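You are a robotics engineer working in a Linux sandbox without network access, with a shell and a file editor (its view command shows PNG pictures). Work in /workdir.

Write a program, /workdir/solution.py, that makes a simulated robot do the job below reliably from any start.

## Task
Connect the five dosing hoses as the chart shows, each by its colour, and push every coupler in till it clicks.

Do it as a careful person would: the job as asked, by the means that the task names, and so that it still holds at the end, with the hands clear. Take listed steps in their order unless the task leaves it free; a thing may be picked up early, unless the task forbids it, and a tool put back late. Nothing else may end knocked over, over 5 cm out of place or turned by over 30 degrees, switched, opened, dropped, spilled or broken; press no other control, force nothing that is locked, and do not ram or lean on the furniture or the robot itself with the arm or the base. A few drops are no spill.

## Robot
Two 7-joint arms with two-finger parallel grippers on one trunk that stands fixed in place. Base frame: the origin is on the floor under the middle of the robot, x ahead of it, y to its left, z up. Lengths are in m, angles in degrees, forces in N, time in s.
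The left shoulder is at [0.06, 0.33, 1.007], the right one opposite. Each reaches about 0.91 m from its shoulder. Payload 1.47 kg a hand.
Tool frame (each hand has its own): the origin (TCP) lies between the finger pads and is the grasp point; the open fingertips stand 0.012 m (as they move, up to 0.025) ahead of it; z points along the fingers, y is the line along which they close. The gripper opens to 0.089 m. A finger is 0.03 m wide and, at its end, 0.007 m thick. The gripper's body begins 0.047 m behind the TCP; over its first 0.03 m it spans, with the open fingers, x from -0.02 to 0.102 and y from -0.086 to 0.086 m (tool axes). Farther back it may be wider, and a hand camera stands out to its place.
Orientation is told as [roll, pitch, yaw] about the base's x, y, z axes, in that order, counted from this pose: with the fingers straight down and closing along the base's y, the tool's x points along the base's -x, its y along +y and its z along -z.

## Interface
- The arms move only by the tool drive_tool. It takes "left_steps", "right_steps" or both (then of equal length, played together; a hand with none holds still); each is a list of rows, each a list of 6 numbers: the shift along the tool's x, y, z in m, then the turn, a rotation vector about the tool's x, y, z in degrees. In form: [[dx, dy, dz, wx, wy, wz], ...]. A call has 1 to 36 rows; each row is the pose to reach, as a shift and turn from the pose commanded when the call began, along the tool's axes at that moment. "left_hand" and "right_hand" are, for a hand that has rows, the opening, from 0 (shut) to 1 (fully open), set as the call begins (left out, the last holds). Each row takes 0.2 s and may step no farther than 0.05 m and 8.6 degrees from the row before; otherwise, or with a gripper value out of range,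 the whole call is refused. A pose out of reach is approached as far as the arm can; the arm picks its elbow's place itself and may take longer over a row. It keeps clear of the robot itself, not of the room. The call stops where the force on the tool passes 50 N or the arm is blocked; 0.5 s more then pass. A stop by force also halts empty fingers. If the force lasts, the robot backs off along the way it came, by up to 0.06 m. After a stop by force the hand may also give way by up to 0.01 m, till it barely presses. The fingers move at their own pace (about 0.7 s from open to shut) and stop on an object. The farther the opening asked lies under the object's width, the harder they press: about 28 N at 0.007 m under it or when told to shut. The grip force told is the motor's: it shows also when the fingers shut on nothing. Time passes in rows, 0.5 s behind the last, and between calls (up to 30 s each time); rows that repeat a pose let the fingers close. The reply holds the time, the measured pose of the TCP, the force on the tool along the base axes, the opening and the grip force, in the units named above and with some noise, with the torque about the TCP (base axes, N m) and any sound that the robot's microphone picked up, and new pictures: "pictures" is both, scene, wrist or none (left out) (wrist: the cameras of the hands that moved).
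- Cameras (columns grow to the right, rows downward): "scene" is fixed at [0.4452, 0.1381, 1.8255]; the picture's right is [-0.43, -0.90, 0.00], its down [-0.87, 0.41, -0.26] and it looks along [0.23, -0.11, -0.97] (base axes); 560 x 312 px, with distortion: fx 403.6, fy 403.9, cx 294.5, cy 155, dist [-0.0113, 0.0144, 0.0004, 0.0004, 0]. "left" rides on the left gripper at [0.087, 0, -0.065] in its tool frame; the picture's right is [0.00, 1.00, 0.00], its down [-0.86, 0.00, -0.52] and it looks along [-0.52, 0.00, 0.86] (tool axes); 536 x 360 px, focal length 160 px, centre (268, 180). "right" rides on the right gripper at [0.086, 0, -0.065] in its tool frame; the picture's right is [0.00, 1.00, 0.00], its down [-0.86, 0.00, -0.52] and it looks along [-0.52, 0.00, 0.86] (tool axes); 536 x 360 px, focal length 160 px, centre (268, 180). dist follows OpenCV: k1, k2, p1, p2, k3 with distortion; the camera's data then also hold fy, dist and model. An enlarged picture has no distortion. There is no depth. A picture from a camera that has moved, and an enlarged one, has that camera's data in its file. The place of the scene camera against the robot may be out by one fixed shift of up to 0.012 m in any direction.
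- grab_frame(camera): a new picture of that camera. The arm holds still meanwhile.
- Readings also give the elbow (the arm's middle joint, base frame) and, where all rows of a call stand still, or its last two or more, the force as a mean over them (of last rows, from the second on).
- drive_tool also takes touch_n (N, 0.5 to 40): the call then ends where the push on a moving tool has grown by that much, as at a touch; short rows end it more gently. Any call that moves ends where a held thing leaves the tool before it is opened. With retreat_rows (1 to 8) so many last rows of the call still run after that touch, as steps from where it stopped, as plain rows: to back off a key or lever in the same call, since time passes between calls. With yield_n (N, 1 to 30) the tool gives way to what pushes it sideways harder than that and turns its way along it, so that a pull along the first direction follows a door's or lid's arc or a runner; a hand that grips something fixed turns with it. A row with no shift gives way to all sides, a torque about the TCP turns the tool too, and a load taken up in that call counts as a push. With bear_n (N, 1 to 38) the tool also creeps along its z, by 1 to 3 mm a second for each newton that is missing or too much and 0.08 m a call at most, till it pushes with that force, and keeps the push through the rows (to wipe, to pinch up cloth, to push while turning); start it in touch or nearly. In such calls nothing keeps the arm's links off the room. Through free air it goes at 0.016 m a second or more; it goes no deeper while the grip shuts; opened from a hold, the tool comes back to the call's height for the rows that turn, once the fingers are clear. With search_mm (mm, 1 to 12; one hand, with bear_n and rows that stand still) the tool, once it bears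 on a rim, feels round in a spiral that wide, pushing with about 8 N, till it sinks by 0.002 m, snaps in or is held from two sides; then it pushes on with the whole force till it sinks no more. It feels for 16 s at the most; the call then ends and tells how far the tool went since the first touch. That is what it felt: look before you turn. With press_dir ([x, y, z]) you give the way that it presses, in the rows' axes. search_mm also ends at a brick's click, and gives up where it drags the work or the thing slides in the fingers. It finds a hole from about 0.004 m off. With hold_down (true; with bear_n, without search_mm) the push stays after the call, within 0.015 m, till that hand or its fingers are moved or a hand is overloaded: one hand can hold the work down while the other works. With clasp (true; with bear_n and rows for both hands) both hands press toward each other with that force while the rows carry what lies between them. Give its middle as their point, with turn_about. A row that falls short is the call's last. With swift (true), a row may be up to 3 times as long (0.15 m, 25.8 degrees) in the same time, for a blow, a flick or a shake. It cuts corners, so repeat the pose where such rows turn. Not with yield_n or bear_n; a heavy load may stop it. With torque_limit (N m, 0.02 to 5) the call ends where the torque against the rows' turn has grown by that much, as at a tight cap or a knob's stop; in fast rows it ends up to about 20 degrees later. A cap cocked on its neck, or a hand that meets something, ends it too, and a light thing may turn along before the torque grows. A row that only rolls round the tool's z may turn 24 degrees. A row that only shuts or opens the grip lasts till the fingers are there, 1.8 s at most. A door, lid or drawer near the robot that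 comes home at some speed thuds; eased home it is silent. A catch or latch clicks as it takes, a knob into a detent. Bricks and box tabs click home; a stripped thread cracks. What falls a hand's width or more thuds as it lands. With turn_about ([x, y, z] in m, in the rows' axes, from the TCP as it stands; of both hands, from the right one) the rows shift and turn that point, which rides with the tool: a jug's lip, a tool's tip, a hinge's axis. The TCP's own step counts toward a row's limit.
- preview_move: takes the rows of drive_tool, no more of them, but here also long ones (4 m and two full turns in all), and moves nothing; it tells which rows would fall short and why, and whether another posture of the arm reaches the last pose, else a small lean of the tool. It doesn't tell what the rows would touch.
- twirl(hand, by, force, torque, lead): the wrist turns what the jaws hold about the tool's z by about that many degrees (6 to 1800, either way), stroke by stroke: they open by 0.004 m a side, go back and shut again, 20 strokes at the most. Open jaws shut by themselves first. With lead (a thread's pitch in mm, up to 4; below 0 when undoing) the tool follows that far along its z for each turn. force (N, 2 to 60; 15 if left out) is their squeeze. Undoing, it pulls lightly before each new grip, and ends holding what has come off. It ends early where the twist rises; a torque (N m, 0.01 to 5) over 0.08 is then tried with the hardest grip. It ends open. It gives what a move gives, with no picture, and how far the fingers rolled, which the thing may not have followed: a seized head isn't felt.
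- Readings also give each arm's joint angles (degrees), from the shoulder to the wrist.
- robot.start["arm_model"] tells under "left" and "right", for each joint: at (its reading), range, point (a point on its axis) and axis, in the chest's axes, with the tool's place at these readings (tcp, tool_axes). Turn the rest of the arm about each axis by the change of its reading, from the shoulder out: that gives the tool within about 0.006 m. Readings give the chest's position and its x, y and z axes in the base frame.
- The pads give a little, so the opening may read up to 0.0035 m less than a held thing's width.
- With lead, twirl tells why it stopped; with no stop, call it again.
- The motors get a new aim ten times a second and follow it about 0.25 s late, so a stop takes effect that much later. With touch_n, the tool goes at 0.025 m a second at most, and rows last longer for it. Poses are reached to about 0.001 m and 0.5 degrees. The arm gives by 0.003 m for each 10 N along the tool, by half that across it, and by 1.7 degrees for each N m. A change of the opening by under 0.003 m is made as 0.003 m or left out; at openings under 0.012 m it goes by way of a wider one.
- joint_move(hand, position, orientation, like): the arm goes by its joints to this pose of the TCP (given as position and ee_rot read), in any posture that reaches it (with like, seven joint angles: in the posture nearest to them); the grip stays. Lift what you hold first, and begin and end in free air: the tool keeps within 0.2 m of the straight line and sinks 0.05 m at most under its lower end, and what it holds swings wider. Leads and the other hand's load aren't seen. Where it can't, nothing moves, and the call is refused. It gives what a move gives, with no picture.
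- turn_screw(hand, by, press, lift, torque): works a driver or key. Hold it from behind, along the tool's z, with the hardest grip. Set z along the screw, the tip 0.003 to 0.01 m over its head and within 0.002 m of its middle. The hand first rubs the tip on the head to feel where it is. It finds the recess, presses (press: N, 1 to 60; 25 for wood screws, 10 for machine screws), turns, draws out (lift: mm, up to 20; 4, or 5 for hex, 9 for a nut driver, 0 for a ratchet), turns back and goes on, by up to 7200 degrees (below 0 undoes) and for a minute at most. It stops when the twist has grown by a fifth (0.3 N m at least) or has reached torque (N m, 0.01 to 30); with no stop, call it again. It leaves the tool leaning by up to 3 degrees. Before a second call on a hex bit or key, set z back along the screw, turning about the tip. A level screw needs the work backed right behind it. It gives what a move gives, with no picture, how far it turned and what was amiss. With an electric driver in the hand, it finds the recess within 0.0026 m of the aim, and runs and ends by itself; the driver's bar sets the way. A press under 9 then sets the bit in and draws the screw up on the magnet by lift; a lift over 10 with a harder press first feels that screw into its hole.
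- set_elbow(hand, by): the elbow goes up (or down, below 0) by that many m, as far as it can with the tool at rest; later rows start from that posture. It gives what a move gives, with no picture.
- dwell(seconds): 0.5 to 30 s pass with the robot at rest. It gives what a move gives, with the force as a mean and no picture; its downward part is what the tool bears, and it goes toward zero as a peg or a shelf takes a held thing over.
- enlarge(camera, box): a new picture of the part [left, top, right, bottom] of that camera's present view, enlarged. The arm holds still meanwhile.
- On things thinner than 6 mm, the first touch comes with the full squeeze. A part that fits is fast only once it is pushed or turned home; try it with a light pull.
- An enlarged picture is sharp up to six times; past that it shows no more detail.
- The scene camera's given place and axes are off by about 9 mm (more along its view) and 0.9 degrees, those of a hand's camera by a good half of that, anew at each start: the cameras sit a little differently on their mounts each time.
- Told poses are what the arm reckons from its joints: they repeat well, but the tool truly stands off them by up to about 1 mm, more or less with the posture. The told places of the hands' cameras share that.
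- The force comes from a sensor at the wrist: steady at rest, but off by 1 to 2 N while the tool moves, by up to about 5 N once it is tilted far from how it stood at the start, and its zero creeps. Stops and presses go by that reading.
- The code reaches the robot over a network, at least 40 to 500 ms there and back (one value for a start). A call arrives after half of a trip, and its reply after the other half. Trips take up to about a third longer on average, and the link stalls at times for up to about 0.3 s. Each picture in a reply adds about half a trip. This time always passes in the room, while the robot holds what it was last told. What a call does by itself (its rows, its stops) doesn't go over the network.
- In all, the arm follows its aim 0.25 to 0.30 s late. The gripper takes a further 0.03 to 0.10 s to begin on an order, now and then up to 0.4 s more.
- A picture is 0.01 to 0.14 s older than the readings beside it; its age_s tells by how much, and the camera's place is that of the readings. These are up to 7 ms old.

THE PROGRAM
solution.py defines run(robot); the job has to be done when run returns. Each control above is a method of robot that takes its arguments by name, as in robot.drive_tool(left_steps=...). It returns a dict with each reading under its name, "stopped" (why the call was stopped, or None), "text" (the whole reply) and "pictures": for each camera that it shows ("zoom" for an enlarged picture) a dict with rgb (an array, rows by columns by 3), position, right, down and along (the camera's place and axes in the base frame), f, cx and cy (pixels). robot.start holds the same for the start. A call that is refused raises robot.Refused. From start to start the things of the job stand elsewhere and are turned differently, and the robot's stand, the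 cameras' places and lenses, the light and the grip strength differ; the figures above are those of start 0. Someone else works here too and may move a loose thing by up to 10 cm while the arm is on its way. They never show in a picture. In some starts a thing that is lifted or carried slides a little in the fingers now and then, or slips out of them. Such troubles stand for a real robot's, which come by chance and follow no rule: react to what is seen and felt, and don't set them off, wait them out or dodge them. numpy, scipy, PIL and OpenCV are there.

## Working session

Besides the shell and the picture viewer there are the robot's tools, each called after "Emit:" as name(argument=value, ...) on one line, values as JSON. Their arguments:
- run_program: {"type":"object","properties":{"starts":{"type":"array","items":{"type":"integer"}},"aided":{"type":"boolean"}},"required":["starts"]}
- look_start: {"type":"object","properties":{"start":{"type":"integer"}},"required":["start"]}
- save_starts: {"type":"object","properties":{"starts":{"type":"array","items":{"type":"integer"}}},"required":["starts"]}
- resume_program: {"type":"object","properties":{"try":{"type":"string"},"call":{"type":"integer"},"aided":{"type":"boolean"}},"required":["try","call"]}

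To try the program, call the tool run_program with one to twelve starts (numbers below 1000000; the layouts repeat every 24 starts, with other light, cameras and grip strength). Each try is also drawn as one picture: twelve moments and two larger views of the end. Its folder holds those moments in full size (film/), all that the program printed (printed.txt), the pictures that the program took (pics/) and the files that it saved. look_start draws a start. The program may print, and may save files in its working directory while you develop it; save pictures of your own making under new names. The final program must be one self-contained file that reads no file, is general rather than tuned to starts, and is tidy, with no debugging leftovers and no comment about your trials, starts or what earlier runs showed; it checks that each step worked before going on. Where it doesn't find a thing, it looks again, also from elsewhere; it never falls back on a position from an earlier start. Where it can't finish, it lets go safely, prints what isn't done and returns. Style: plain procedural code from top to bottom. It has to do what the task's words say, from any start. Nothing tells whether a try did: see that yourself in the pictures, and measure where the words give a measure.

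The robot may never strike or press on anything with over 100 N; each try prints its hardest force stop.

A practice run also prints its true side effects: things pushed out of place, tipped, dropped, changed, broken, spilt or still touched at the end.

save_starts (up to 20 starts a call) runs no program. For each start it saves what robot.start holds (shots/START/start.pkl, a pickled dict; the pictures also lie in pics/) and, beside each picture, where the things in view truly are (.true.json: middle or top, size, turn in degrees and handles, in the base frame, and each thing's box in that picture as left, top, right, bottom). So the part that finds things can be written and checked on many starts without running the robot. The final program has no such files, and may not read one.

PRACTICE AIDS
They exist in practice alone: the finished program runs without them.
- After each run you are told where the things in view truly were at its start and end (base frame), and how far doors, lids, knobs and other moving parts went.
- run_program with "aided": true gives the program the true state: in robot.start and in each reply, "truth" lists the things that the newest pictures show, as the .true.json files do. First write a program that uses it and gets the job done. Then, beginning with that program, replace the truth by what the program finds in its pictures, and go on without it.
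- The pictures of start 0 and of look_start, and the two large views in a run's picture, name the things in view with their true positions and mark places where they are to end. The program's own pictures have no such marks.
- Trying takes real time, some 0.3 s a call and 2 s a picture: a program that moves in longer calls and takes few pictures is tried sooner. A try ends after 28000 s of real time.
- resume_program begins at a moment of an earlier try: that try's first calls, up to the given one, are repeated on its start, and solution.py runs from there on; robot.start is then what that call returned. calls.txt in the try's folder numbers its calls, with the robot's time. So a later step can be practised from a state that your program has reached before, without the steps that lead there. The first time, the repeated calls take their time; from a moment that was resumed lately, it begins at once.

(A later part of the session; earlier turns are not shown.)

```bash
cd /workdir && cat src/e_act.py
```

```text
# ---------------------------------------------------------------- taking a coupler

def crowding(points, pictures, colour):
    """For rows of points, how many lie on a hose or coupler of another colour in every picture."""
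    others = [np.any([colour_mask(picture, hues) for other, hues in HUES.items() if other != colour], 0)
              for picture in pictures]
    hits = [sample(np.float32(mask), project(picture, points)) for mask, picture in zip(others, pictures)]
    return np.min(hits, 0).sum(-1)


def grip_place(coupler, frames, depth):
    return coupler['centre'] - GRIP_OFFSET * coupler['axis'] - (FINGER_END - depth) * frames[..., 2]


def plan_grip(hand, coupler, pictures, colour, lean_costs):
    """This hand's best grip on a coupler or a place of a hose: tool axes, how far the fingertips pass it, a cost."""
    centre, axis = coupler['centre'], coupler['axis']
    sides = turn(axis, np.arange(0, 360, 5)) @ axes_along(axis)[:, 0]
    options = [(grip_frame(axis, side, lean), lean) for side in sides[sides[:, 2] > -0.25] for lean in lean_costs]
    frames, leans = (np.array(column) for column in zip(*options))
    depths, rooms = np.full(len(frames), np.nan), np.zeros(len(frames))
    for depth in np.arange(0.009, -0.0025, -0.001):
        todo = np.flatnonzero(np.isnan(depths))
        places = grip_place(coupler, frames[todo], depth)
        table, things = hand_clearance(places, frames[todo], PICK_GAP)
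        things = np.minimum(things, hand_clearance(places - 0.03 * frames[todo, :, 2], frames[todo], PICK_GAP)[1])
        fits = (table > 0.0002) & (things > 0.002)
        depths[todo[fits]], rooms[todo[fits]] = depth, things[fits]
    if np.isnan(depths).all():
        return dict(cost=np.inf)
    frames, leans, rooms, depths = (values[np.isfinite(depths)] for values in (frames, leans, rooms, depths))
    places = grip_place(coupler, frames, depths[:, None])
    joints, strain = inverse(hand, places, frames)
    strain = np.maximum(strain, inverse(hand, places - 0.05 * frames[:, :, 2], frames)[1])
    swept = lattice([-0.014, 0, 0.014], [-0.018, -0.012, 0.012, 0.018], [0.023, 0.018, 0.01, 0, -0.015, -0.03])
    in_way = crowding(places[:, None] + swept @ frames.transpose(0, 2, 1), pictures, colour)
    swing = np.array([swing_between(frame, grip_frame(-Z, -X, lean)) for frame, lean in zip(frames, leans)])
    costs = (strain + [lean_costs[lean] for lean in leans] + 2.5 * (1 - depths / 0.009) ** 2
             + np.clip(1 - rooms / 0.008, 0, 1) + np.sqrt(0.5 * in_way) + swing / 250
             + 0.5 * (np.abs(joints[:, 5]) < 12) + np.clip(1 - forearm_clearance(hand, joints) / 0.015, 0, None) * 6)
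    for place, frame in S['tried']:
        costs += (np.linalg.norm(place - centre) < 0.01) * (angle_between(frames[:, :, 2], frame[:, 2]) < 10)
    best = costs.argmin()
    return dict(hand=hand, frame=frames[best], depth=depths[best], cost=costs[best])


def best_grip(coupler, pictures, colour, lean_costs):
    grips = [plan_grip(hand, coupler, pictures, colour, leans) for hand, leans in lean_costs.items() if leans]
    return min(grips, key=lambda grip: grip['cost'], default=dict(cost=np.inf))


def seen_from(pose, coupler):
    place, frame = pose
    return placed(frame.T @ (coupler['centre'] - place), frame.T @ coupler['axes'])


def held_coupler(hand):
    """The held coupler's pose in the room."""
    (place, frame), held = tool_pose(hand), S['held'][hand]
    return placed(place + frame @ held['centre'], frame @ held['axes'])


def fit_held(picture, colour, coupler, frame):
    """The pose of a coupler between the fingers, where it may have slid or tipped."""
    def fit(start):
        return fit_edges([picture], colour, start, frame, [0.002, 0.0008, 0.002], [1.2, 4, 2])
    fits = [fit(placed(coupler['centre'], turn(frame[:, 1], tip) @ coupler['axes'])) for tip in (0, -9, 9)]
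    fits.append(fit(max(fits, key=lambda fit: fit['edges'])))
    return max(fits, key=lambda fit: fit['edges'])


def check_hold(hand, colour):
    """Feels that the coupler is still between the fingers and sees how it sits there."""
    if not 0.013 < S['now'][hand + '_finger_gap'] < 0.0205:
        raise RuntimeError('the %s coupler is not between the fingers' % colour)
    coupler, pose = held_coupler(hand), tool_pose(hand)
    coupler = fit_held(close_picture(hand, coupler['centre'], 4), colour, coupler, pose[1])
    if coupler['edges'] < 15 or coupler['match'] < 0.3:
        raise RuntimeError('the %s coupler does not sit in the fingers as it should' % colour)
    S['held'][hand] = seen_from(pose, coupler)


def fingers_short(held):
    """How far the fingers end short of the front of the hexagon."""
    return (held['centre'] - [-0.015, 0, FINGER_END]) @ held['axis'] + BODY_FRONT


def well_held(held, depth):
    """Whether the fingers pass the coupler's axis by that much and leave its nose free to go all the way in."""
    passed = (FINGER_END * Z - held['centre']) @ np.cross(Y, held['axis'])
    return passed > depth and 0.0005 < fingers_short(held) < 0.02 and -0.09 < held['axis'][2] < 0.65


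def approach(grip, coupler):
    hand, frame = grip['hand'], grip['frame']
    S['tried'].append((coupler['centre'], frame))
    use(hand)
    if abs(S['now'][hand + '_finger_gap'] - PICK_GAP) > 0.002:
        set_gap(hand, PICK_GAP)
    travel(hand, grip_place(coupler, frame, grip['depth']) - 0.05 * frame[:, 2], frame)


def shut_on(grip, coupler, least_depth, least_gap):
    """Feels the open fingers forward to both sides of a coupler or a hose, and shuts them."""
    hand, frame = grip['hand'], grip['frame']
    ready, place = tool_pose(hand)[0], grip_place(coupler, frame, grip['depth'])
    glide(hand, place - 0.022 * frame[:, 2], frame)
    glide(hand, place + 0.002 * frame[:, 2], frame, stride=0.003, touch_n=3)
    if grip['depth'] + (tool_pose(hand)[0] - place) @ frame[:, 2] < least_depth:
        glide(hand, ready)
        raise RuntimeError('the fingers met something beside it')
    if not least_gap < set_gap(hand, 0) < 0.0205:
        let_go(hand)
        raise RuntimeError('the fingers missed it')


def take(grip, colour, coupler, least_depth):
    """Takes a coupler by its hexagon, after a last look at it."""
    hand = grip['hand']
    approach(grip, coupler)
    picture = close_picture(hand, coupler['centre'], 3)
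    coupler = settled(fit_edges([picture], colour, coupler, np.eye(3), [0.001, 0.001, 0.0005], [1, 1, 1]))
    if certainty(coupler) < 1.15:
        raise RuntimeError('the %s coupler no longer lies where it was' % colour)
    shut_on(grip, coupler, least_depth, 0.014)
    S['held'][hand] = seen_from(tool_pose(hand), coupler)
    S['held'][hand]['centre'][1] = 0


def lift(hand, height):
    if glide(hand, tool_pose(hand)[0] + height * Z, stride=0.004, touch_n=20)['stopped']:
        raise RuntimeError('the coupler did not come up with the fingers')


def let_go(hand):
    set_gap(hand, RELEASE_GAP)
    S['held'].pop(hand, None)
    place, frame = tool_pose(hand)
    glide(hand, place - 0.04 * frame[:, 2] + 0.005 * Z, stride=0.02)


def lay_pose(hand, colour, pictures, axis, y, way, outward):
    """A clear spot of the table's front at or beyond that y, and the tool's pose to leave the coupler there."""
    held, (low, high) = S['held'][hand], S['foot'][1] + LAYING_RANGE
    rest, y = S['foot'][2] + FLAT_RADIUS + (NOSE_END - FLAT_RADIUS) * abs(axis[2]), np.clip(y, low, high)
    spots = np.array([[S['foot'][0] - back, along, rest] for back in np.arange(0.075, 0.17, 0.005)
                      for along in np.unique(np.clip(y + way * np.arange(-0.04, 0.121, 0.02), low, high))])
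    from_above = np.tile(grip_frame(axis, Z - 0.1 * X, 5), (len(spots), 1, 1))
    next_places = grip_place(dict(centre=spots, axis=axis), from_above, 0.005)
    next_room = hand_clearance(next_places, from_above, PICK_GAP)[1]
    around = lattice(np.arange(-0.024, 0.025, 0.004), np.arange(-0.024, 0.025, 0.004), [S['foot'][2] + 0.004 - rest])
    spot_costs = (np.abs(spots[:, 1] - y) / 0.05 + np.sqrt(crowding(spots[:, None] + around, pictures, colour))
                  + np.clip(1 - next_room / 0.008, 0, None) * 2 + 20 * outward * spots[:, 0])
    order = np.argsort(spot_costs)[:60]
    spots, spot_costs, options = spots[order], spot_costs[order], []
    for frame in turn(axis, np.arange(-90, 91, 10)) @ holding_frame(held, axis, 0.01 * X - Z):
        places, frames = spots - frame @ held['centre'], np.tile(frame, (len(spots), 1, 1))
        raised = np.clip(0.028 - headroom(places, frames), 0, None)
        places[:, 2] += raised
        joints, strain = inverse(hand, places, frames)
        room = np.minimum(hand_clearance(places, frames, RELEASE_GAP)[1], forearm_clearance(hand, joints))
        costs = (spot_costs + strain + np.clip(1 - room / 0.008, 0, None) + 50 * (room < 0.002) + 60 * raised
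                 + 2 * abs(frame[2, 1]) + swing_between(tool_pose(hand)[1], frame) / 100)
        options.append((costs.min(), spots[costs.argmin()], places[costs.argmin()], frame))
    return min(options, key=lambda option: option[0])[1:]


def put_down(hand, colour, index, pictures, draw):
    """Lays the held coupler down. A loose hose is drawn after it rather than pushed, a plugged one is left slack."""
    (taken, frame), centre, other = S['tried'][-1], held_coupler(hand)['centre'], sum(S['chart'][colour]) - index
    axis = frame @ S['held'][hand]['axis']
    if other in S['plugged']:
        way, y = np.sign(S['sockets'][other, 1] - taken[1]), taken[1]
    else:
        way = np.sign(taken[1] - S['guess'][other][1])
        axis, y = unit(axis * [1, 1, 0] + 0.3 * way * Y), centre[1] + draw * way
    spot, place, frame = lay_pose(hand, colour, pictures, axis, y, way, draw > 0.1)
    glide(hand, tool_pose(hand)[0] + 0.7 * draw * Z - max(0, centre[0] - S['foot'][0] + 0.08) * X, stride=0.02)
    travel(hand, place + 0.03 * Z, frame, stray=0.04)
    glide(hand, place - 0.006 * Z, stride=0.003, touch_n=3)
    let_go(hand)
    S['guess'][index] = spot


def grip_on_bow(colour, start, guess):
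    """A grip on a hose far from its plugged end, at a place not yet tried, and that place."""
    middle = np.array([S['foot'][0], (start[1] + guess[1]) / 2, S['foot'][2] + 0.12])
    pictures = look_at(handier(middle), middle, BOW_VIEWS)[0]
    for place in hose_places(pictures, colour, start):
        fresh = all(np.linalg.norm(place['centre'] - tried) > 0.015 for tried, _ in S['tried'])
        if fresh and 0.08 < np.linalg.norm(place['centre'] - start) < S['length'][colour]:
            grip = best_grip(place, pictures, colour, dict.fromkeys(SIDE, ANY_LEAN))
            if grip['cost'] < 2.5:
                return grip, place
    raise RuntimeError('no place to take the hose by was found')


def draw_out(colour, index):
    """Takes a half plugged hose by its bow, lifts the free end from where it is wedged or hidden, lays it in front."""
    start, length = S['sockets'][sum(S['chart'][colour]) - index] + 0.04 * Z, S['length'][colour]
    grip, place = grip_on_bow(colour, start, S['guess'][index])
    hand, span, way = grip['hand'], np.linalg.norm(place['centre'] - start), unit(place['centre'] - start)
    spot = S['foot'] + [-0.12, np.clip(start[1] - S['foot'][1] + np.copysign(0.75 * length, way[1]), *LAYING_RANGE), 0]
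    swing = Rot.align_vectors([unit((spot - start) * [1, 1, 0])], [unit(way * [1, 1, 0])])[0].as_matrix()
    raised, lowered = 0.9 * span * unit(way + 0.6 * Z), span * unit(spot + (length - span) / 2 * Z - start)
    approach(grip, place)
    shut_on(grip, place, 0.003, 0.0015)
    frame, behind = grip['frame'], tool_pose(hand)[0] - place['centre']
    raised, lowered = raised + behind, lowered + swing @ behind
    lowered[2] += max(0, 0.03 - headroom((start + lowered)[None], (swing @ frame)[None])[0])
    S['guess'][index] = spot
    try:
        for offset, axes in (raised, frame), (swing @ raised, swing @ frame), (lowered, swing @ frame):
            if glide(hand, start + offset, axes, stride=0.005, touch_n=6)['stopped']:
                break
    finally:
        let_go(hand)


# ---------------------------------------------------------------- plugging it in

def plug_frame(hand, socket, held):
    """Tool axes that set a held coupler upright in a socket, from the front where the arm has room, and their cost."""
    headings = np.arange(-45, 46, 5.0)
    frames = turn(Z, headings) @ holding_frame(held, -Z, X)
    places = socket + BODY_FRONT * Z - frames @ held['centre']
    joints, strain = inverse(hand, places, frames)
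    room = np.min(hand_clearance(places + 0.012 * Z, frames, RELEASE_GAP), 0)
    costs = (strain + 0.4 * (headings / 45) ** 2 + np.clip(1 - room / 0.015, 0, None) * 3
             + np.clip(1 - forearm_clearance(hand, joints) / 0.03, 0, None) ** 2 * 8)
    return frames[costs.argmin()], costs.min()


def plugging_leans(hand, coupler, socket):
    """Leans of the fingers with which this hand could plug the coupler in, and what each costs.

    A coupler that its hose holds up tips back between the fingers as it is lifted."""
    tip = 5 if coupler['axis'][2] < -0.2 else 0
    costs = {}
    for lean in (3 + tip, 10, 16, 22, 28):
        axis = turn(Y, lean - tip) @ -X
        cost = plug_frame(hand, socket, dict(centre=GRIP_OFFSET * axis + 0.018 * Z, axis=axis))[1]
        if cost < 4:
            costs[lean] = cost + abs(lean - tip - 10) / 30
    return costs


def carry(hand, index, upright, slant):
    """Takes the held coupler low along the front of the station, sets it nearly upright, and stops short of its socket.

    It slants toward its hose and toward the front, so that a free end swings out over the open table."""
    socket, held, start, now = S['sockets'][index], S['held'][hand], held_coupler(hand), tool_pose(hand)
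    side = np.sign(start['centre'][1] - socket[1] - 0.2 * start['axis'][1])
    slanted = turn(unit([0.87 * np.sign(start['axis'][1]), -0.5, 0]), slant) @ upright
    height = NOSE_END + (0.022 if index < len(CAN_HUES) else 0.012)
    options = [(socket + [-back, aside * side, height], frame, 15 * (back - 0.05) + 0.8 * (aside < 0) + extra)
               for aside in (0.06, -0.06) for back in (0.05, 0.07) for frame, extra in ((slanted, 0), (upright, 1.5))]
    stops, frames, costs = (np.array(column) for column in zip(*options))
    joints, strain = inverse(hand, stops - frames @ held['centre'], frames)
    best = (costs + strain + np.clip(1 - arm_clearance(hand, joints, PICK_GAP) / 0.015, 0, None) * 3).argmin()
    stop, frame = stops[best], frames[best]
    lane = np.array([np.clip(start['centre'][0], socket[0] - 0.13, socket[0] - 0.07), *stop[1:]])
    frames = np.array([between(now, (now[0], frame), share)[1] for share in (0.65, 0.5, 0.35, 0.8)])
    places = lane - frames @ held['centre']
    best = (inverse(hand, places, frames)[1] + [0, 0.2, 0.4, 0.4]).argmin()
    travel(hand, places[best], frames[best], stray=0.03)
    travel(hand, stop - frame @ held['centre'], frame, stray=0.02)
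    if np.linalg.norm(S['now'][hand + '_ft_force']) > 12:
        raise RuntimeError('the hose is caught')


def sight_socket(hand, index):
    """The socket's place as seen from where the hand waits; None if its can has been moved, which is noted."""
    known, on_can = S['sockets'][index], index < len(CAN_HUES)
    picture = close_picture(hand, known, 2.5)
    ways = unit(rays(picture, socket_pixels(picture, known[2], known[:2] - 0.02, known[:2] + 0.02)[:, :2]))
    spots = picture['position'] + ways * (ways @ (known - picture['position']))[:, None]
    misses = np.linalg.norm(spots - known, axis=1)
    if np.any(misses < (0.004 if on_can else 0.008)):
        return spots[misses.argmin()]
    spot = can_socket(wide_picture(hand), index) if on_can else None
    if spot is None or np.linalg.norm(spot - known) < 0.004:
        return known.copy()
    S['sockets'][index] = spot
    return None


def set_nose(hand, socket):
    """Brings the nose to the socket along the camera's line of sight, the one way in which its place is least sure.

    Returns the upward force that the wrist read just before the touch."""
    held = S['held'][hand]
    frame, tip = plug_frame(hand, socket, held)[0], held['centre'] + NOSE_END * held['axis']
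    picture, pose = S['lens'][hand]
    sight = frame @ (tip - pose[1].T @ (picture['position'] - pose[0]))
    place, way = socket - frame @ tip, sight / -sight[2]
    glide(hand, place - 0.009 * way, frame, stride=0.02)
    idle = S['now'][hand + '_ft_force'][2]
    glide(hand, place + 0.003 * way, frame, stride=0.0015, touch_n=2.5)
    return idle


def clicked(reply):
    return any(line.startswith('heard') and ('snap' in line or 'click' in line) for line in reply['text'].split('\n'))


def push(hand, force, stride):
    """Pushes straight down till that force is reached; true if the coupler was heard to click."""
    return clicked(glide(hand, tool_pose(hand)[0] - 35 * stride * Z, stride=stride, touch_n=force))


def nose_depth(hand, socket):
    return socket[2] + NOSE_END - held_coupler(hand)['centre'][2]


def find_hole(hand, socket, width):
    """Lets the nose down into the socket, feeling round for it if the nose stands on the rim; true if it clicked."""
    rim = max(nose_depth(hand, socket), 0)
    heard = push(hand, 7, 0.0015)
    if nose_depth(hand, socket) > rim + 0.0018:
        return heard
    return clicked(note(S['robot'].drive_tool(**{hand + '_steps': [[0.0] * 6] * 3}, bear_n=10, search_mm=width,
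                                              press_dir=(tool_pose(hand)[1].T @ -Z).tolist())))


def grip_higher(hand, socket):
    """Opens the fingers, so that a coupler that binds rights itself, and makes good what they have slid down it."""
    set_gap(hand, 0.022)
    glide(hand, tool_pose(hand)[0] + max(0.003, nose_depth(hand, socket) - 0.011) * Z)
    if set_gap(hand, 0) < 0.013:
        raise RuntimeError('the coupler has fallen out of the socket')


def press_home(hand, socket, heard):
    """Pushes a coupler whose nose is in the socket till it has clicked and is seated; true if it clicked."""
    if not heard and nose_depth(hand, socket) < 0.003:
        return False
    if push(hand, 25, 0.0015) or heard:
        return True
    for _ in range(2):
        if nose_depth(hand, socket) < 0.007 or np.linalg.norm((held_coupler(hand)['centre'] - socket)[:2]) > 0.006:
            return False
        grip_higher(hand, socket)
        if push(hand, 32, 0.0015):
            grip_higher(hand, socket)
            push(hand, 25, 0.0015)
            return True
    return False


def holds(hand, idle):
    """Tries the coupler with a light pull, unless the hand pulls on it already."""
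    start, pull = tool_pose(hand)[0], max(0.0, idle - S['now'][hand + '_ft_force'][2])
    if pull > 2.5:
        return True
    reply = glide(hand, start + 0.02 * Z, stride=0.001, touch_n=4 - pull)
    return bool(reply['stopped']) and tool_pose(hand)[0][2] - start[2] < 0.003


def back_out(hand, index):
    """Lets go; at a can, draws the hand straight out from under the bows, which its camera could hook as it turns."""
    let_go(hand)
    if index < len(CAN_HUES):
        place = tool_pose(hand)[0] + 0.02 * Z
        place[0] = min(place[0], S['sockets'][:, 0].min() - 0.07)
        glide(hand, place, facing(hand, place, 65), stride=0.02)


def plug_in(hand, colour, index):
    for _ in range(3):
        frame, cost = plug_frame(hand, S['sockets'][index], S['held'][hand])
        if cost > 6:
            raise RuntimeError('the %s arm has no room at the socket with this grip' % hand)
        carry(hand, index, frame, 12 if len(open_sockets(colour)) == 2 else 0)
        socket = sight_socket(hand, index)
        if socket is not None:
            break
    else:
        raise RuntimeError('the can does not stay in its place')
    for width in (5, 7, 10):
        check_hold(hand, colour)
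        if not well_held(S['held'][hand], -0.002):
            raise RuntimeError('the %s coupler has slid in the fingers' % colour)
        idle = set_nose(hand, socket)
        if press_home(hand, socket, find_hole(hand, socket, width)) and holds(hand, idle):
            S['plugged'][index] = colour
            S['sockets'][index, :2] = (socket[:2] + held_coupler(hand)['centre'][:2]) / 2
            return back_out(hand, index)
        lift(hand, max(0.002, nose_depth(hand, socket) + 0.012))
    raise RuntimeError('the %s coupler did not click in' % colour)
```

```bash
cd /workdir && cat src/f_run.py dev/hook.py
```

```text
# ---------------------------------------------------------------- the job

def open_sockets(colour):
    return [index for index in S['chart'][colour] if index not in S['plugged']]


def first_socket(colour):
    """The socket to begin with: the one for which the rest of the hose is drawn after, not pushed ahead."""
    def cost(index, other, side):
        rest = S['sockets'][index, 1] + side * 0.78 * S['length'][colour]
        low, high = S['foot'][1] + TABLE[:, 1]
        shove, overhang = max(0, side * (rest - S['guess'][other][1])), max(0, low + 0.05 - rest, rest - high + 0.05)
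        return shove + 3 * overhang + 0.8 * max(0, S['guess'][index][0] - S['foot'][0] + 0.11)

    left, right = S['chart'][colour]
    return left if cost(left, right, -1) < cost(right, left, 1) else right


def choose_grip(colour, index, coupler, pictures, drawing):
    """A grip, and whether it serves to plug the coupler in. Each try at the same place is made in another way."""
    tries_here = sum(np.linalg.norm(place - coupler['centre']) < 0.006 for place in S['found']) % 3
    S['found'].append(coupler['centre'])
    if tries_here == 0 and not drawing:
        leans = {hand: plugging_leans(hand, coupler, S['sockets'][index]) for hand in SIDE}
        grip = best_grip(coupler, pictures, colour, leans)
        if grip['cost'] < 6 and grip['depth'] > 0.0015:
            return grip, True
    grip = best_grip(coupler, pictures, colour, dict.fromkeys(SIDE, ANY_LEAN))
    if tries_here == 2 or grip['cost'] > 9:
        raise RuntimeError('the fingers have no room at the %s coupler' % colour)
    return grip, False


def bring_end(colour, index, coupler, pictures, grip, direct, drawing):
    """Takes a coupler and plugs it in; where it cannot be taken well, lays it where it can."""
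    hand = grip['hand']
    take(grip, colour, coupler, 0.001 if direct else -0.004)
    try:
        lift(hand, 0.03)
        check_hold(hand, colour)
        if direct and well_held(S['held'][hand], 0.0005):
            plug_in(hand, colour, index)
        else:
            put_down(hand, colour, index, pictures, 0.15 if drawing else 0.02)
    except RuntimeError:
        if hand in S['held']:
            S['guess'][index] = below = np.r_[held_coupler(hand)['centre'][:2], S['foot'][2] + FLAT_RADIUS]
            empty = set_gap(hand, 0) < 0.0015
            put_down(hand, colour, index, pictures, 0.08)   # even then, as the hose may hang over a finger
            if empty:
                S['guess'][index] = below
        raise
    finally:
        if hand in S['held']:
            let_go(hand)


def next_end(colour):
    """The socket whose coupler is to be taken, and whether that is to draw the other one out of a tight place."""
    free, stuck, S['stuck'] = open_sockets(colour), S['stuck'], None
    if len(free) == 1:
        if stuck in free:
            draw_out(colour, stuck)
        return free[0], False
    return (sum(free) - stuck, stuck not in S['drawn']) if stuck in free else (first_socket(colour), False)


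def connect_end(colour):
    """One try at the next end of a hose."""
    pair, (index, drawing) = S['chart'][colour], next_end(colour)
    if index < len(CAN_HUES):
        survey_cans([index])
    S['stuck'] = index
    coupler, pictures = locate_end(colour, index)
    elsewhere = np.linalg.norm(coupler['centre'] - S['guess'][index]) > 0.12
    if elsewhere and len(open_sockets(colour)) == 2 and abs(coupler['axis'][1]) > 0.5:
        S['stuck'] = index = pair[int(coupler['axis'][1] < 0)]
    socket, other = S['sockets'][index], sum(pair) - index
    S['guess'][index] = coupler['centre']
    grip, direct = choose_grip(colour, index, coupler, pictures, drawing)
    S['stuck'] = None
    bring_end(colour, index, coupler, pictures, grip, direct, drawing)
    if index in S['plugged']:
        way = unit((S['guess'][other] - socket) * [1, 1, 0])
        S['guess'][other] = np.r_[(socket + 0.8 * S['length'][colour] * way)[:2], S['foot'][2] + 0.02]
    elif drawing:
        S['drawn'].append(other)
        S['guess'][other] = S['guess'][other] + S['guess'][index] - coupler['centre']


def connect_hose(colour):
    for _ in range(9):
        if not open_sockets(colour):
            return
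        try:
            connect_end(colour)
        except (RuntimeError, S['robot'].Refused) as trouble:
            print('%s hose: %s' % (colour, trouble))


def hose_order():
    """First the hose whose sockets lie closest together, as its free end swings over the others; then back to front."""
    colours = sorted(S['chart'], key=lambda colour: -sum(S['guess'][index][0] for index in S['chart'][colour]))
    first = min(colours, key=lambda colour: np.ptp(S['sockets'][S['chart'][colour], 1]))
    return sorted(colours, key=lambda colour: colour != first)


def begin(robot):
    S.clear()
    S.update(robot=robot, now=dict(robot.start), arm_model=robot.start['arm_model'], plugged={}, cast={}, lens={},
             chest=np.array(robot.start['chest position']), sockets=np.full((10, 3), np.nan), held={}, guess={},
             length={}, tried=[], found=[], drawn=[], stuck=None, chart=None,
             mount={hand: np.zeros(6) for hand in SIDE})


def run(robot):
    begin(robot)
    try:
        pictures = survey_station()
        survey_hoses(pictures + survey_cans(range(len(CAN_HUES))))
        order = hose_order()
        for _ in range(3):
            for colour in order:
                connect_hose(colour)
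            inspect_sockets()
            if len(S['plugged']) == len(S['sockets']):
                break
    except (RuntimeError, robot.Refused) as trouble:
        print('Stopped: %s' % trouble)
    for hand in SIDE:
        try:
            park(hand)
        except (RuntimeError, robot.Refused) as trouble:
            print('The %s hand was not drawn back: %s' % (hand, trouble))
    undone = [colour for colour in HUES if not S['chart'] or open_sockets(colour)]
    print('Not fully connected: %s.' % ', '.join(undone) if undone else 'All five hoses are connected.')


# ======== development hooks
import pickle, time, traceback, builtins
np.set_printoptions(precision=4, suppress=True, linewidth=220)
LOG = open('log.txt', 'w')
DATA = []
def log(*a):
    builtins.print('%6.1f' % S.get('now', {}).get('clock', 0), *a, file=LOG); LOG.flush()
def slim(p):
    return {k: v for k, v in p.items() if k != 'hsv'}
class Spy:
    def __init__(s, r): s.r = r; s.start = r.start; s.Refused = r.Refused; s.n = 0
    def __getattr__(s, name):
        def call(**kw):
            s.n += 1
            if S['now']['clock'] > LIMIT: raise KeyboardInterrupt
            try: r = getattr(s.r, name)(**kw)
            except s.r.Refused as e:
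                log('#%d' % s.n, name, 'REFUSED', e); raise
            if r.get('truth'): S['truth'] = r['truth']
            if name in ('grab_frame', 'enlarge'): log('#%d' % s.n, name, kw.get('box', '')); return r
            h = kw.get('hand') or ('left' if 'left_steps' in kw else 'right')
            opt = {k: (round(v, 2) if isinstance(v, float) else v) for k, v in kw.items() if k in ('touch_n', 'bear_n', 'search_mm', 'left_hand', 'right_hand')}
            ex = [l[:90] for l in r['text'].split('\n') if l.startswith('heard') or 'first touch' in l]
            dq = '' if 'like' not in kw else 'dq %d' % np.abs(np.array(kw['like']) - r[h + '_joint angles']).max()
            log('#%d' % s.n, name[:5], h[0], opt or '', r[h + '_position'], np.round(r[h + '_joint angles']).astype(int), dq, 'F', r[h + '_ft_force'], 'gap', r[h + '_finger_gap'], (r['stopped'] or '')[:100], ex or '')
            return r
        return call
def true_couplers(colour):
    T = S.get('truth') or []
    ends = [np.array(c) for t in T if t['name'] == colour + ' dosing hose' for c in t.get('corners', [])]
    out = []
    for t in T:
        if t['name'] == colour + ' coupler':
            c = np.array(t['centre']); e = [x for x in ends if abs(np.linalg.norm(x - c) - 0.023) < 0.002]
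            out.append(dict(centre=c, tilt=t.get('tilt'), axis=unit(c - e[0]) if e else None))
    return out
def keep(kind, **kw):
    DATA.append(dump(dict(kind=kind, clock=S['now']['clock'], truth=S.get('truth'), state={k: S.get(k) for k in ('foot', 'mount')} | dict(sockets=S['sockets'].copy(), plugged=dict(S['plugged'])), **kw)))
def dump(item):
    def pack(v):
            return {k: (cv2.imencode('.jpg', x, [1, 97])[1] if k == 'rgb' else pack(x)) for k, x in v.items() if k not in ('hsv', 'truth_')}
        if isinstance(v, (list, tuple)): return [pack(x) for x in v]
        return v
    return pack(item)
SHOTS = []
def draw(picture, fit, label):
    view = patch(picture, fit['centre'], 260, 0.0003)
    im = view['rgb'][:, :, ::-1].copy()
    pts, _ = visible_marks(view, fit['centre'], fit['axes'])
    for p in project(view, fit['centre'] + pts @ fit['axes'].T): cv2.circle(im, tuple(np.round(p * 8).astype(int).tolist()), 4, (255, 0, 255), -1, shift=3)
    cv2.putText(im, '%s e%.0f m%.2f' % (label, fit.get('edges', 0), fit['match']), (3, 14), 0, 0.5, (0, 255, 255))
    return im
def vs_truth(colour, c):
    T = true_couplers(colour)
    if not T: return ''
    t = min(T, key=lambda t: np.linalg.norm(t['centre'] - c['centre']))
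    return 'err %s tilt %.0f/%s' % (np.round((c['centre'] - t['centre']) * 1000, 1), angle_between(c['axis'], -Z), t['tilt'])
def wrap(name, after=None, before=None):
    f = globals()[name]
    def g(*a, **k):
        if before: before(*a, **k)
        r = f(*a, **k)
        if after: after(r, *a, **k)
        return r
    globals()[name] = g
def _measured(r, pictures, colour, centre):
    log('  measure', colour, r['centre'], r['axis'].round(2), 'edges %.0f match %.2f' % (r['edges'], r['match']), vs_truth(colour, r))
    for p in pictures: SHOTS.append(draw(p, r, '#%d m' % S['robot'].n))
def _refit(r, pictures, colour, coupler, trust, shifts, turns):
    if turns[0] != 1: return
    log('  refit moved', np.round((r['centre'] - coupler['centre']) * 1000, 1), 'turned %.1f' % angle_between(r['axis'], coupler['axis']), 'edges %.0f match %.2f' % (r['edges'], r['match']), vs_truth(colour, r))
    SHOTS.append(draw(pictures[0], r, '#%d r' % S['robot'].n))
def _held(r, picture, colour, coupler, frame):
    hand = picture['hand']; h = seen_from(tool_pose(hand), r)
    keep('held', picture=picture, colour=colour, prior=coupler, fit=r, pose=tool_pose(hand))
    log('  held', h['centre'], 'lean %.1f' % (90 - angle_between(Z, h['axis'])), 'moved', np.round(frame.T @ (r['centre'] - coupler['centre']) * 1000, 1), 'short %.4f' % fingers_short(h), 'edges %.0f match %.2f' % (r['edges'], r['match']), vs_truth(colour, r))
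    SHOTS.append(draw(picture, r, '#%d h' % S['robot'].n))
wrap('measure_coupler', _measured)
wrap('fit_edges', _refit)
wrap('fit_held', _held)
wrap('coupler_spots', lambda r, p, c, w: log('  spots', c, len(r), np.round(r[:4], 3).tolist()) if w is could_be_loose else None)
wrap('standing_coupler', lambda r, p, c, s: log('  seated', c, s.round(3), r and ('%.1f %.2f' % (1000 * (r['centre'][2] - s[2]), certainty(r)))))
wrap('look_at', lambda r, hand, point, views: keep('look', wide=r[0], close=r[1], guess=point, colour=S.get('colour')) if KEEP else None)
wrap('plugging_leans', lambda r, hand, c, s: log('  leans', hand, {k: round(float(v), 2) for k, v in r.items()}) if r else None)
wrap('plan_grip', lambda r, hand, c, p, col, leans: log('  grip', hand, c['centre'].round(3), 'cost %.2f' % r['cost'], *(['depth %.3f' % r['depth'], 'lean %.0f' % (90 - angle_between(r['frame'][:, 2], c['axis'])), 'z', r['frame'][:, 2].round(2)] if 'depth' in r else [])))
wrap('sight_socket', lambda r, hand, i: log('  socket', i, r, None if r is None else np.round(1000 * (r - S['sockets'][i]), 1)))
wrap('connect_end', before=lambda c: S.update(colour=c) or log('=== END', c, sorted(S['plugged']), [S['guess'][i].round(3).tolist() for i in S['chart'][c]]))
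wrap('set_nose', lambda r, hand, s: log('  nose', np.round(1000 * (held_coupler(hand)['centre'] + NOSE_END * held_coupler(hand)['axis'] - s), 1), 'tilt %.1f' % angle_between(held_coupler(hand)['axis'], -Z)) or S.update(sock=s))
wrap('push', lambda r, hand, f, s: log('  push', f, r, np.round(1000 * (held_coupler(hand)['centre'] + NOSE_END * held_coupler(hand)['axis'] - S.get('sock', 0)), 1), S['now'][hand + '_moment']))
wrap('find_hole', lambda r, hand, s, w: log('  hole', np.round(1000 * (held_coupler(hand)['centre'] + NOSE_END * held_coupler(hand)['axis'] - s), 1)))
wrap('holds', lambda r, hand, f: log('  holds', f, r))
def print(*a):
    builtins.print(' '.join(map(str, a))[:70]); log('!!!', *a)
wrap('put_down', lambda r, *a, **k: log('  put down at', S['guess'][a[2]]), lambda *a: log('  putting down', traceback.format_exc().split('\n')[-2]))
wrap('survey_hoses', lambda r, p: log('survey', S['foot'], S['sockets'][:2].ravel(), S['mount'], S['length'], S['chart']))
wrap('hose_places', lambda r, p, c, s: log('  hose places', len(r), [q['centre'].round(3).tolist() for q in r]))
wrap('draw_out', lambda r, c, i: log('  drawn out', S['guess'][i]), lambda c, i: log('=== DRAW', c, i))
KEEP = True
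LIMIT = 1500
_run = run
def run(robot):
    try: _run(Spy(robot))
    except KeyboardInterrupt: builtins.print('TIME LIMIT')
    except Exception:
        log(traceback.format_exc()); builtins.print(traceback.format_exc()[-200:])
    for k in range(0, len(SHOTS), 30):
        ims = SHOTS[k:k + 30]; ims += [np.zeros_like(ims[0])] * (-len(ims) % 6)
        cv2.imwrite('fits%d.png' % (k // 30), np.vstack([np.hstack(ims[i:i + 6]) for i in range(0, len(ims), 6)]))
    pickle.dump(DATA, open('data.pkl', 'wb'))
```

```bash
cd /workdir && grep -ho "\['heard[^]]*\]" runs/03*/log.txt | sed 's/[0-9.]\+/N/g' | sort | uniq -c | sort -rn | head -20; cat dev/sub.py; cat src/d_task.py
```

```text
    240 ['heard: snap']
     15 ['heard: thud']
      8 ['heard: thud, thud']
      3 ['heard: thud, thud, thud']
      1 ['heard: thud, thud, thud, thud']
      1 ['heard: pop']
def sub(p,*pairs):
    s=open(p).read()
    for a,b in pairs:
        if isinstance(a,tuple):
            i=s.index(a[0]); j=s.index(a[1],i) if a[1] else len(s); s=s[:i]+b+s[j:]
        else:
            assert s.count(a)==1,(p,a,s.count(a))
            s=s.replace(a,b)
    open(p,'w').write(s)


# ---------------------------------------------------------------- looking round

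def survey_station():
    """Each hand looks at the sockets from several sides, till the row is found and its camera is checked against it."""
    pictures = []
    for hand in ('right', 'left'):
        use(hand)
        side = SIDE[hand]
        middle = S['foot'][1] + 0.57 if hand == 'left' else -0.2
        for shift in (0.0, 0.1, -0.1, None):
            if shift is None:
                raise RuntimeError('the sockets of the dosing station were not found')
            for x, y, z, pitch, roll in ((0.62, -0.06, 1.0, 0, -95), (0.62, -0.02, 1.0, 0, 85),
                                         (0.66, -0.03, 1.02, 25, 0), (0.6, -0.06, 0.96, 72, 0)):
                place = np.array([x, middle + side * (y + shift), z])
                travel(hand, place, facing(hand, place, pitch) @ turn(Z, -side * roll))
                pictures.append(wide_picture(hand, corrected=False))
            if locate_station(pictures):
                break
        if hand == 'right':
            survey_chart()
    return [remounted(picture, S['mount'][picture['hand']]) for picture in pictures]


def survey_chart():
    for y, back in ((0.32, 0.13), (0.42, 0.15), (0.2, 0.15), (0.32, 0.2)):
        place = S['foot'] + [-back, y, 0.24]
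        travel('right', place, facing('right', place, 72))
        picture = wide_picture('right')
        for pixel, width in chart_headings(picture):
            zoom = max(1, 0.8 * picture['rgb'].shape[1] / width)
            S['chart'] = read_chart(close_picture('right', picture['position'] + rays(picture, pixel), zoom))
            if S['chart']:
                return
    raise RuntimeError('the chart could not be read')


def survey_cans(indices):
    """Finds the sockets of these cans, each in two pictures that agree; returns the pictures."""
    use('left')
    pictures, seen = [], {index: [] for index in indices}
    for x, y in ((-0.1, 0.74), (-0.17, 0.72), (-0.12, 0.62), (-0.12, 0.84), (-0.21, 0.8), (-0.06, 0.7), (-0.06, 0.82)):
        place = S['foot'] + [x, y, 0.30]
        travel('left', place, facing('left', place, 25))
        pictures.append(wide_picture('left'))
        for index in list(seen):
            spot = can_socket(pictures[-1], index)
            if spot is None:
                continue
            seen[index].append(spot)
            alike = [other for other in seen[index] if np.linalg.norm(spot - other) < 0.004]
            if len(alike) > 1:
                S['sockets'][index] = np.mean(alike, 0)
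                del seen[index]
        if not seen:
            return pictures
    raise RuntimeError('the socket of a can was not found')


def lying_ends(pictures, colour):
    """The places of the couplers of a hose that lies on the table, from left to right."""
    level = S['foot'][2] + FLAT_RADIUS
    lying = coupler_spots(pictures, colour, lambda point: could_be_loose(point) and abs(point[2] - level) < 0.008)
    ends = lying[:1] + [spot for spot in lying if np.linalg.norm(spot - lying[0]) > 0.15][:1]
    return sorted(ends, key=lambda spot: -spot[1])


def survey_hoses(pictures):
    """Notes for each socket roughly where the coupler lies that belongs there, and the length of each hose."""
    for colour, pair in S['chart'].items():
        ends = lying_ends(pictures, colour)
        for y in (0.75, 0.4, 0.05):
            if len(ends) < 2:
                point = S['foot'] + [-0.07, y, 0.02]
                pictures = pictures + look_at(handier(point), point, TOP_VIEWS)[0]
                ends = lying_ends(pictures, colour)
        S['length'][colour] = np.linalg.norm(ends[0] - ends[1]) - 0.046 if len(ends) == 2 else 0.3
        ends = ends or S['sockets'][pair] * [1, 1, 0] + [-0.1, 0, S['foot'][2]]
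        S['guess'].update(zip(pair, (ends[0], ends[-1])))


def handier(*points):
    """The hand that has less far to reach."""
    def reach(hand):
        return np.linalg.norm(np.subtract(points, S['chest'] + S['arm_model'][hand]['point'][0]), axis=1).max()
    return min(SIDE, key=reach)


def vantage(hand, point, back, aside, up, pitch):
    """Takes the hand to a clear place in front of a point, from where its camera looks down at it."""
    start = np.array([min(point[0] - back, S['foot'][0] - 0.07), point[1] + aside, max(point[2], S['foot'][2]) + up])
    places = start + np.outer(np.arange(12), 0.02 * Z)
    frames = np.array([facing(hand, place, pitch) for place in places])
    good = (inverse(hand, places, frames)[1] < 0.6) & (np.min(hand_clearance(places, frames, PICK_GAP), 0) > 0.04)
    travel(hand, places[good.argmax()], frames[good.argmax()])


def look_at(hand, point, views):
    """Wide and enlarged pictures of a place from several sides."""
    use(hand)
    wide, close = [], []
    for view in views:
        vantage(hand, point, *view)
        wide.append(wide_picture(hand))
        close.append(close_picture(hand, point, 3.5))
    return wide, close


def find_coupler(hand, colour, guess):
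    """Looks for a loose coupler near a guess, then along the table; returns its pose and the wide pictures of it."""
    stations = [S['foot'] + [-0.07, y, 0.02] for y in np.arange(0.03, 0.9, 0.2)]
    stations.sort(key=lambda station: abs(station[1] - guess[1]))
    looks, aims, finds = [(hand, guess, FRONT_VIEWS), (hand, guess, TOP_VIEWS)], [guess], []
    while (looks or stations and not finds) and not any(sure > 1.35 for sure, _, _ in finds):
        hand, point, views = looks.pop(0) if looks else (handier(stations[0]), stations.pop(0), TOP_VIEWS)
        wide, close = look_at(hand, point, views)
        for spot in sorted(coupler_spots(wide, colour, could_be_loose), key=lambda p: np.linalg.norm(p - point))[:8]:
            near = np.linalg.norm(spot - point) < 0.08 and all(in_view(picture, spot, 60) for picture in close)
            coupler = measure_coupler(close, colour, spot) if near else outline_fits(wide, colour, spot)[0]
            if near and certainty(coupler) > 1.2 and could_be_loose(coupler['centre']):
                finds.append((certainty(coupler), settled(coupler), wide))
                if certainty(coupler) > 1.35:
                    break
            if coupler['match'] > 0.55 and len(aims) < 6 and np.linalg.norm(spot - aims, axis=1).min() > 0.03:
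                aims.append(spot)
                hand = hand if abs(spot[1] - point[1]) < 0.15 else handier(spot)
                looks[:0] = [(hand, spot, FRONT_VIEWS), (hand, spot, TOP_VIEWS)]
                break
    if not finds:
        raise RuntimeError('no loose %s coupler was found' % colour)
    return max(finds, key=lambda find: find[0])[1:]


def standing_coupler(pictures, colour, seat):
    """The pose of a coupler that enlarged pictures show upright in or just over its seat, or None."""
    coupler = placed(seat + 0.001 * Z, axes_along(-Z))
    coupler = fit_edges(pictures, colour, coupler, np.eye(3), [0.0008, 0.0008, 0.002], [1] * 3)
    return coupler if certainty(coupler) > 1.15 else None


def locate_end(colour, index):
    """The pose of the coupler for a socket, which may stand in it already, and wide pictures of it."""
    guess, socket = S['guess'][index], S['sockets'][index]
    if np.linalg.norm(guess - socket - BODY_FRONT * Z) < 0.004:
        wide, close = look_at(handier(socket), guess, FRONT_VIEWS)
        coupler = standing_coupler(close, colour, guess)
        if coupler:
            return coupler, wide
    return find_coupler(handier(guess, socket), colour, guess)


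def settled(coupler):
    """A coupler that is seen to lie on the table lies level, and on a flat of its hexagon at the lowest."""
    centre, lowest = coupler['centre'], S['foot'][2] + FLAT_RADIUS
    if abs(coupler['axis'][2]) > 0.1 or centre[2] > lowest + 0.002:
        return coupler
    levelling = Rot.align_vectors([unit(coupler['axis'] * [1, 1, 0])], [coupler['axis']])[0].as_matrix()
    return dict(coupler, **placed(np.r_[centre[:2], max(centre[2], lowest)], levelling @ coupler['axes']))


def inspect_sockets():
    """Looks at every plugged socket again and strikes off those whose coupler is gone or stands too high.

    A can may have been moved with its coupler, so there the socket must be seen to be empty."""
    for index, colour in sorted(S['plugged'].items(), reverse=True):
        socket = S['sockets'][index]
        seat = socket + BODY_FRONT * Z
        for views in LOW_VIEWS, FRONT_VIEWS:
            wide, close = look_at(handier(socket), socket, views)
            coupler = standing_coupler(close, colour, seat)
            if coupler and coupler['centre'][2] < seat[2] + 0.0027:
                break
        else:
            if coupler or index >= len(CAN_HUES) or any(can_socket(picture, index) is not None for picture in wide):
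                del S['plugged'][index]
                S['guess'][index] = seat
```

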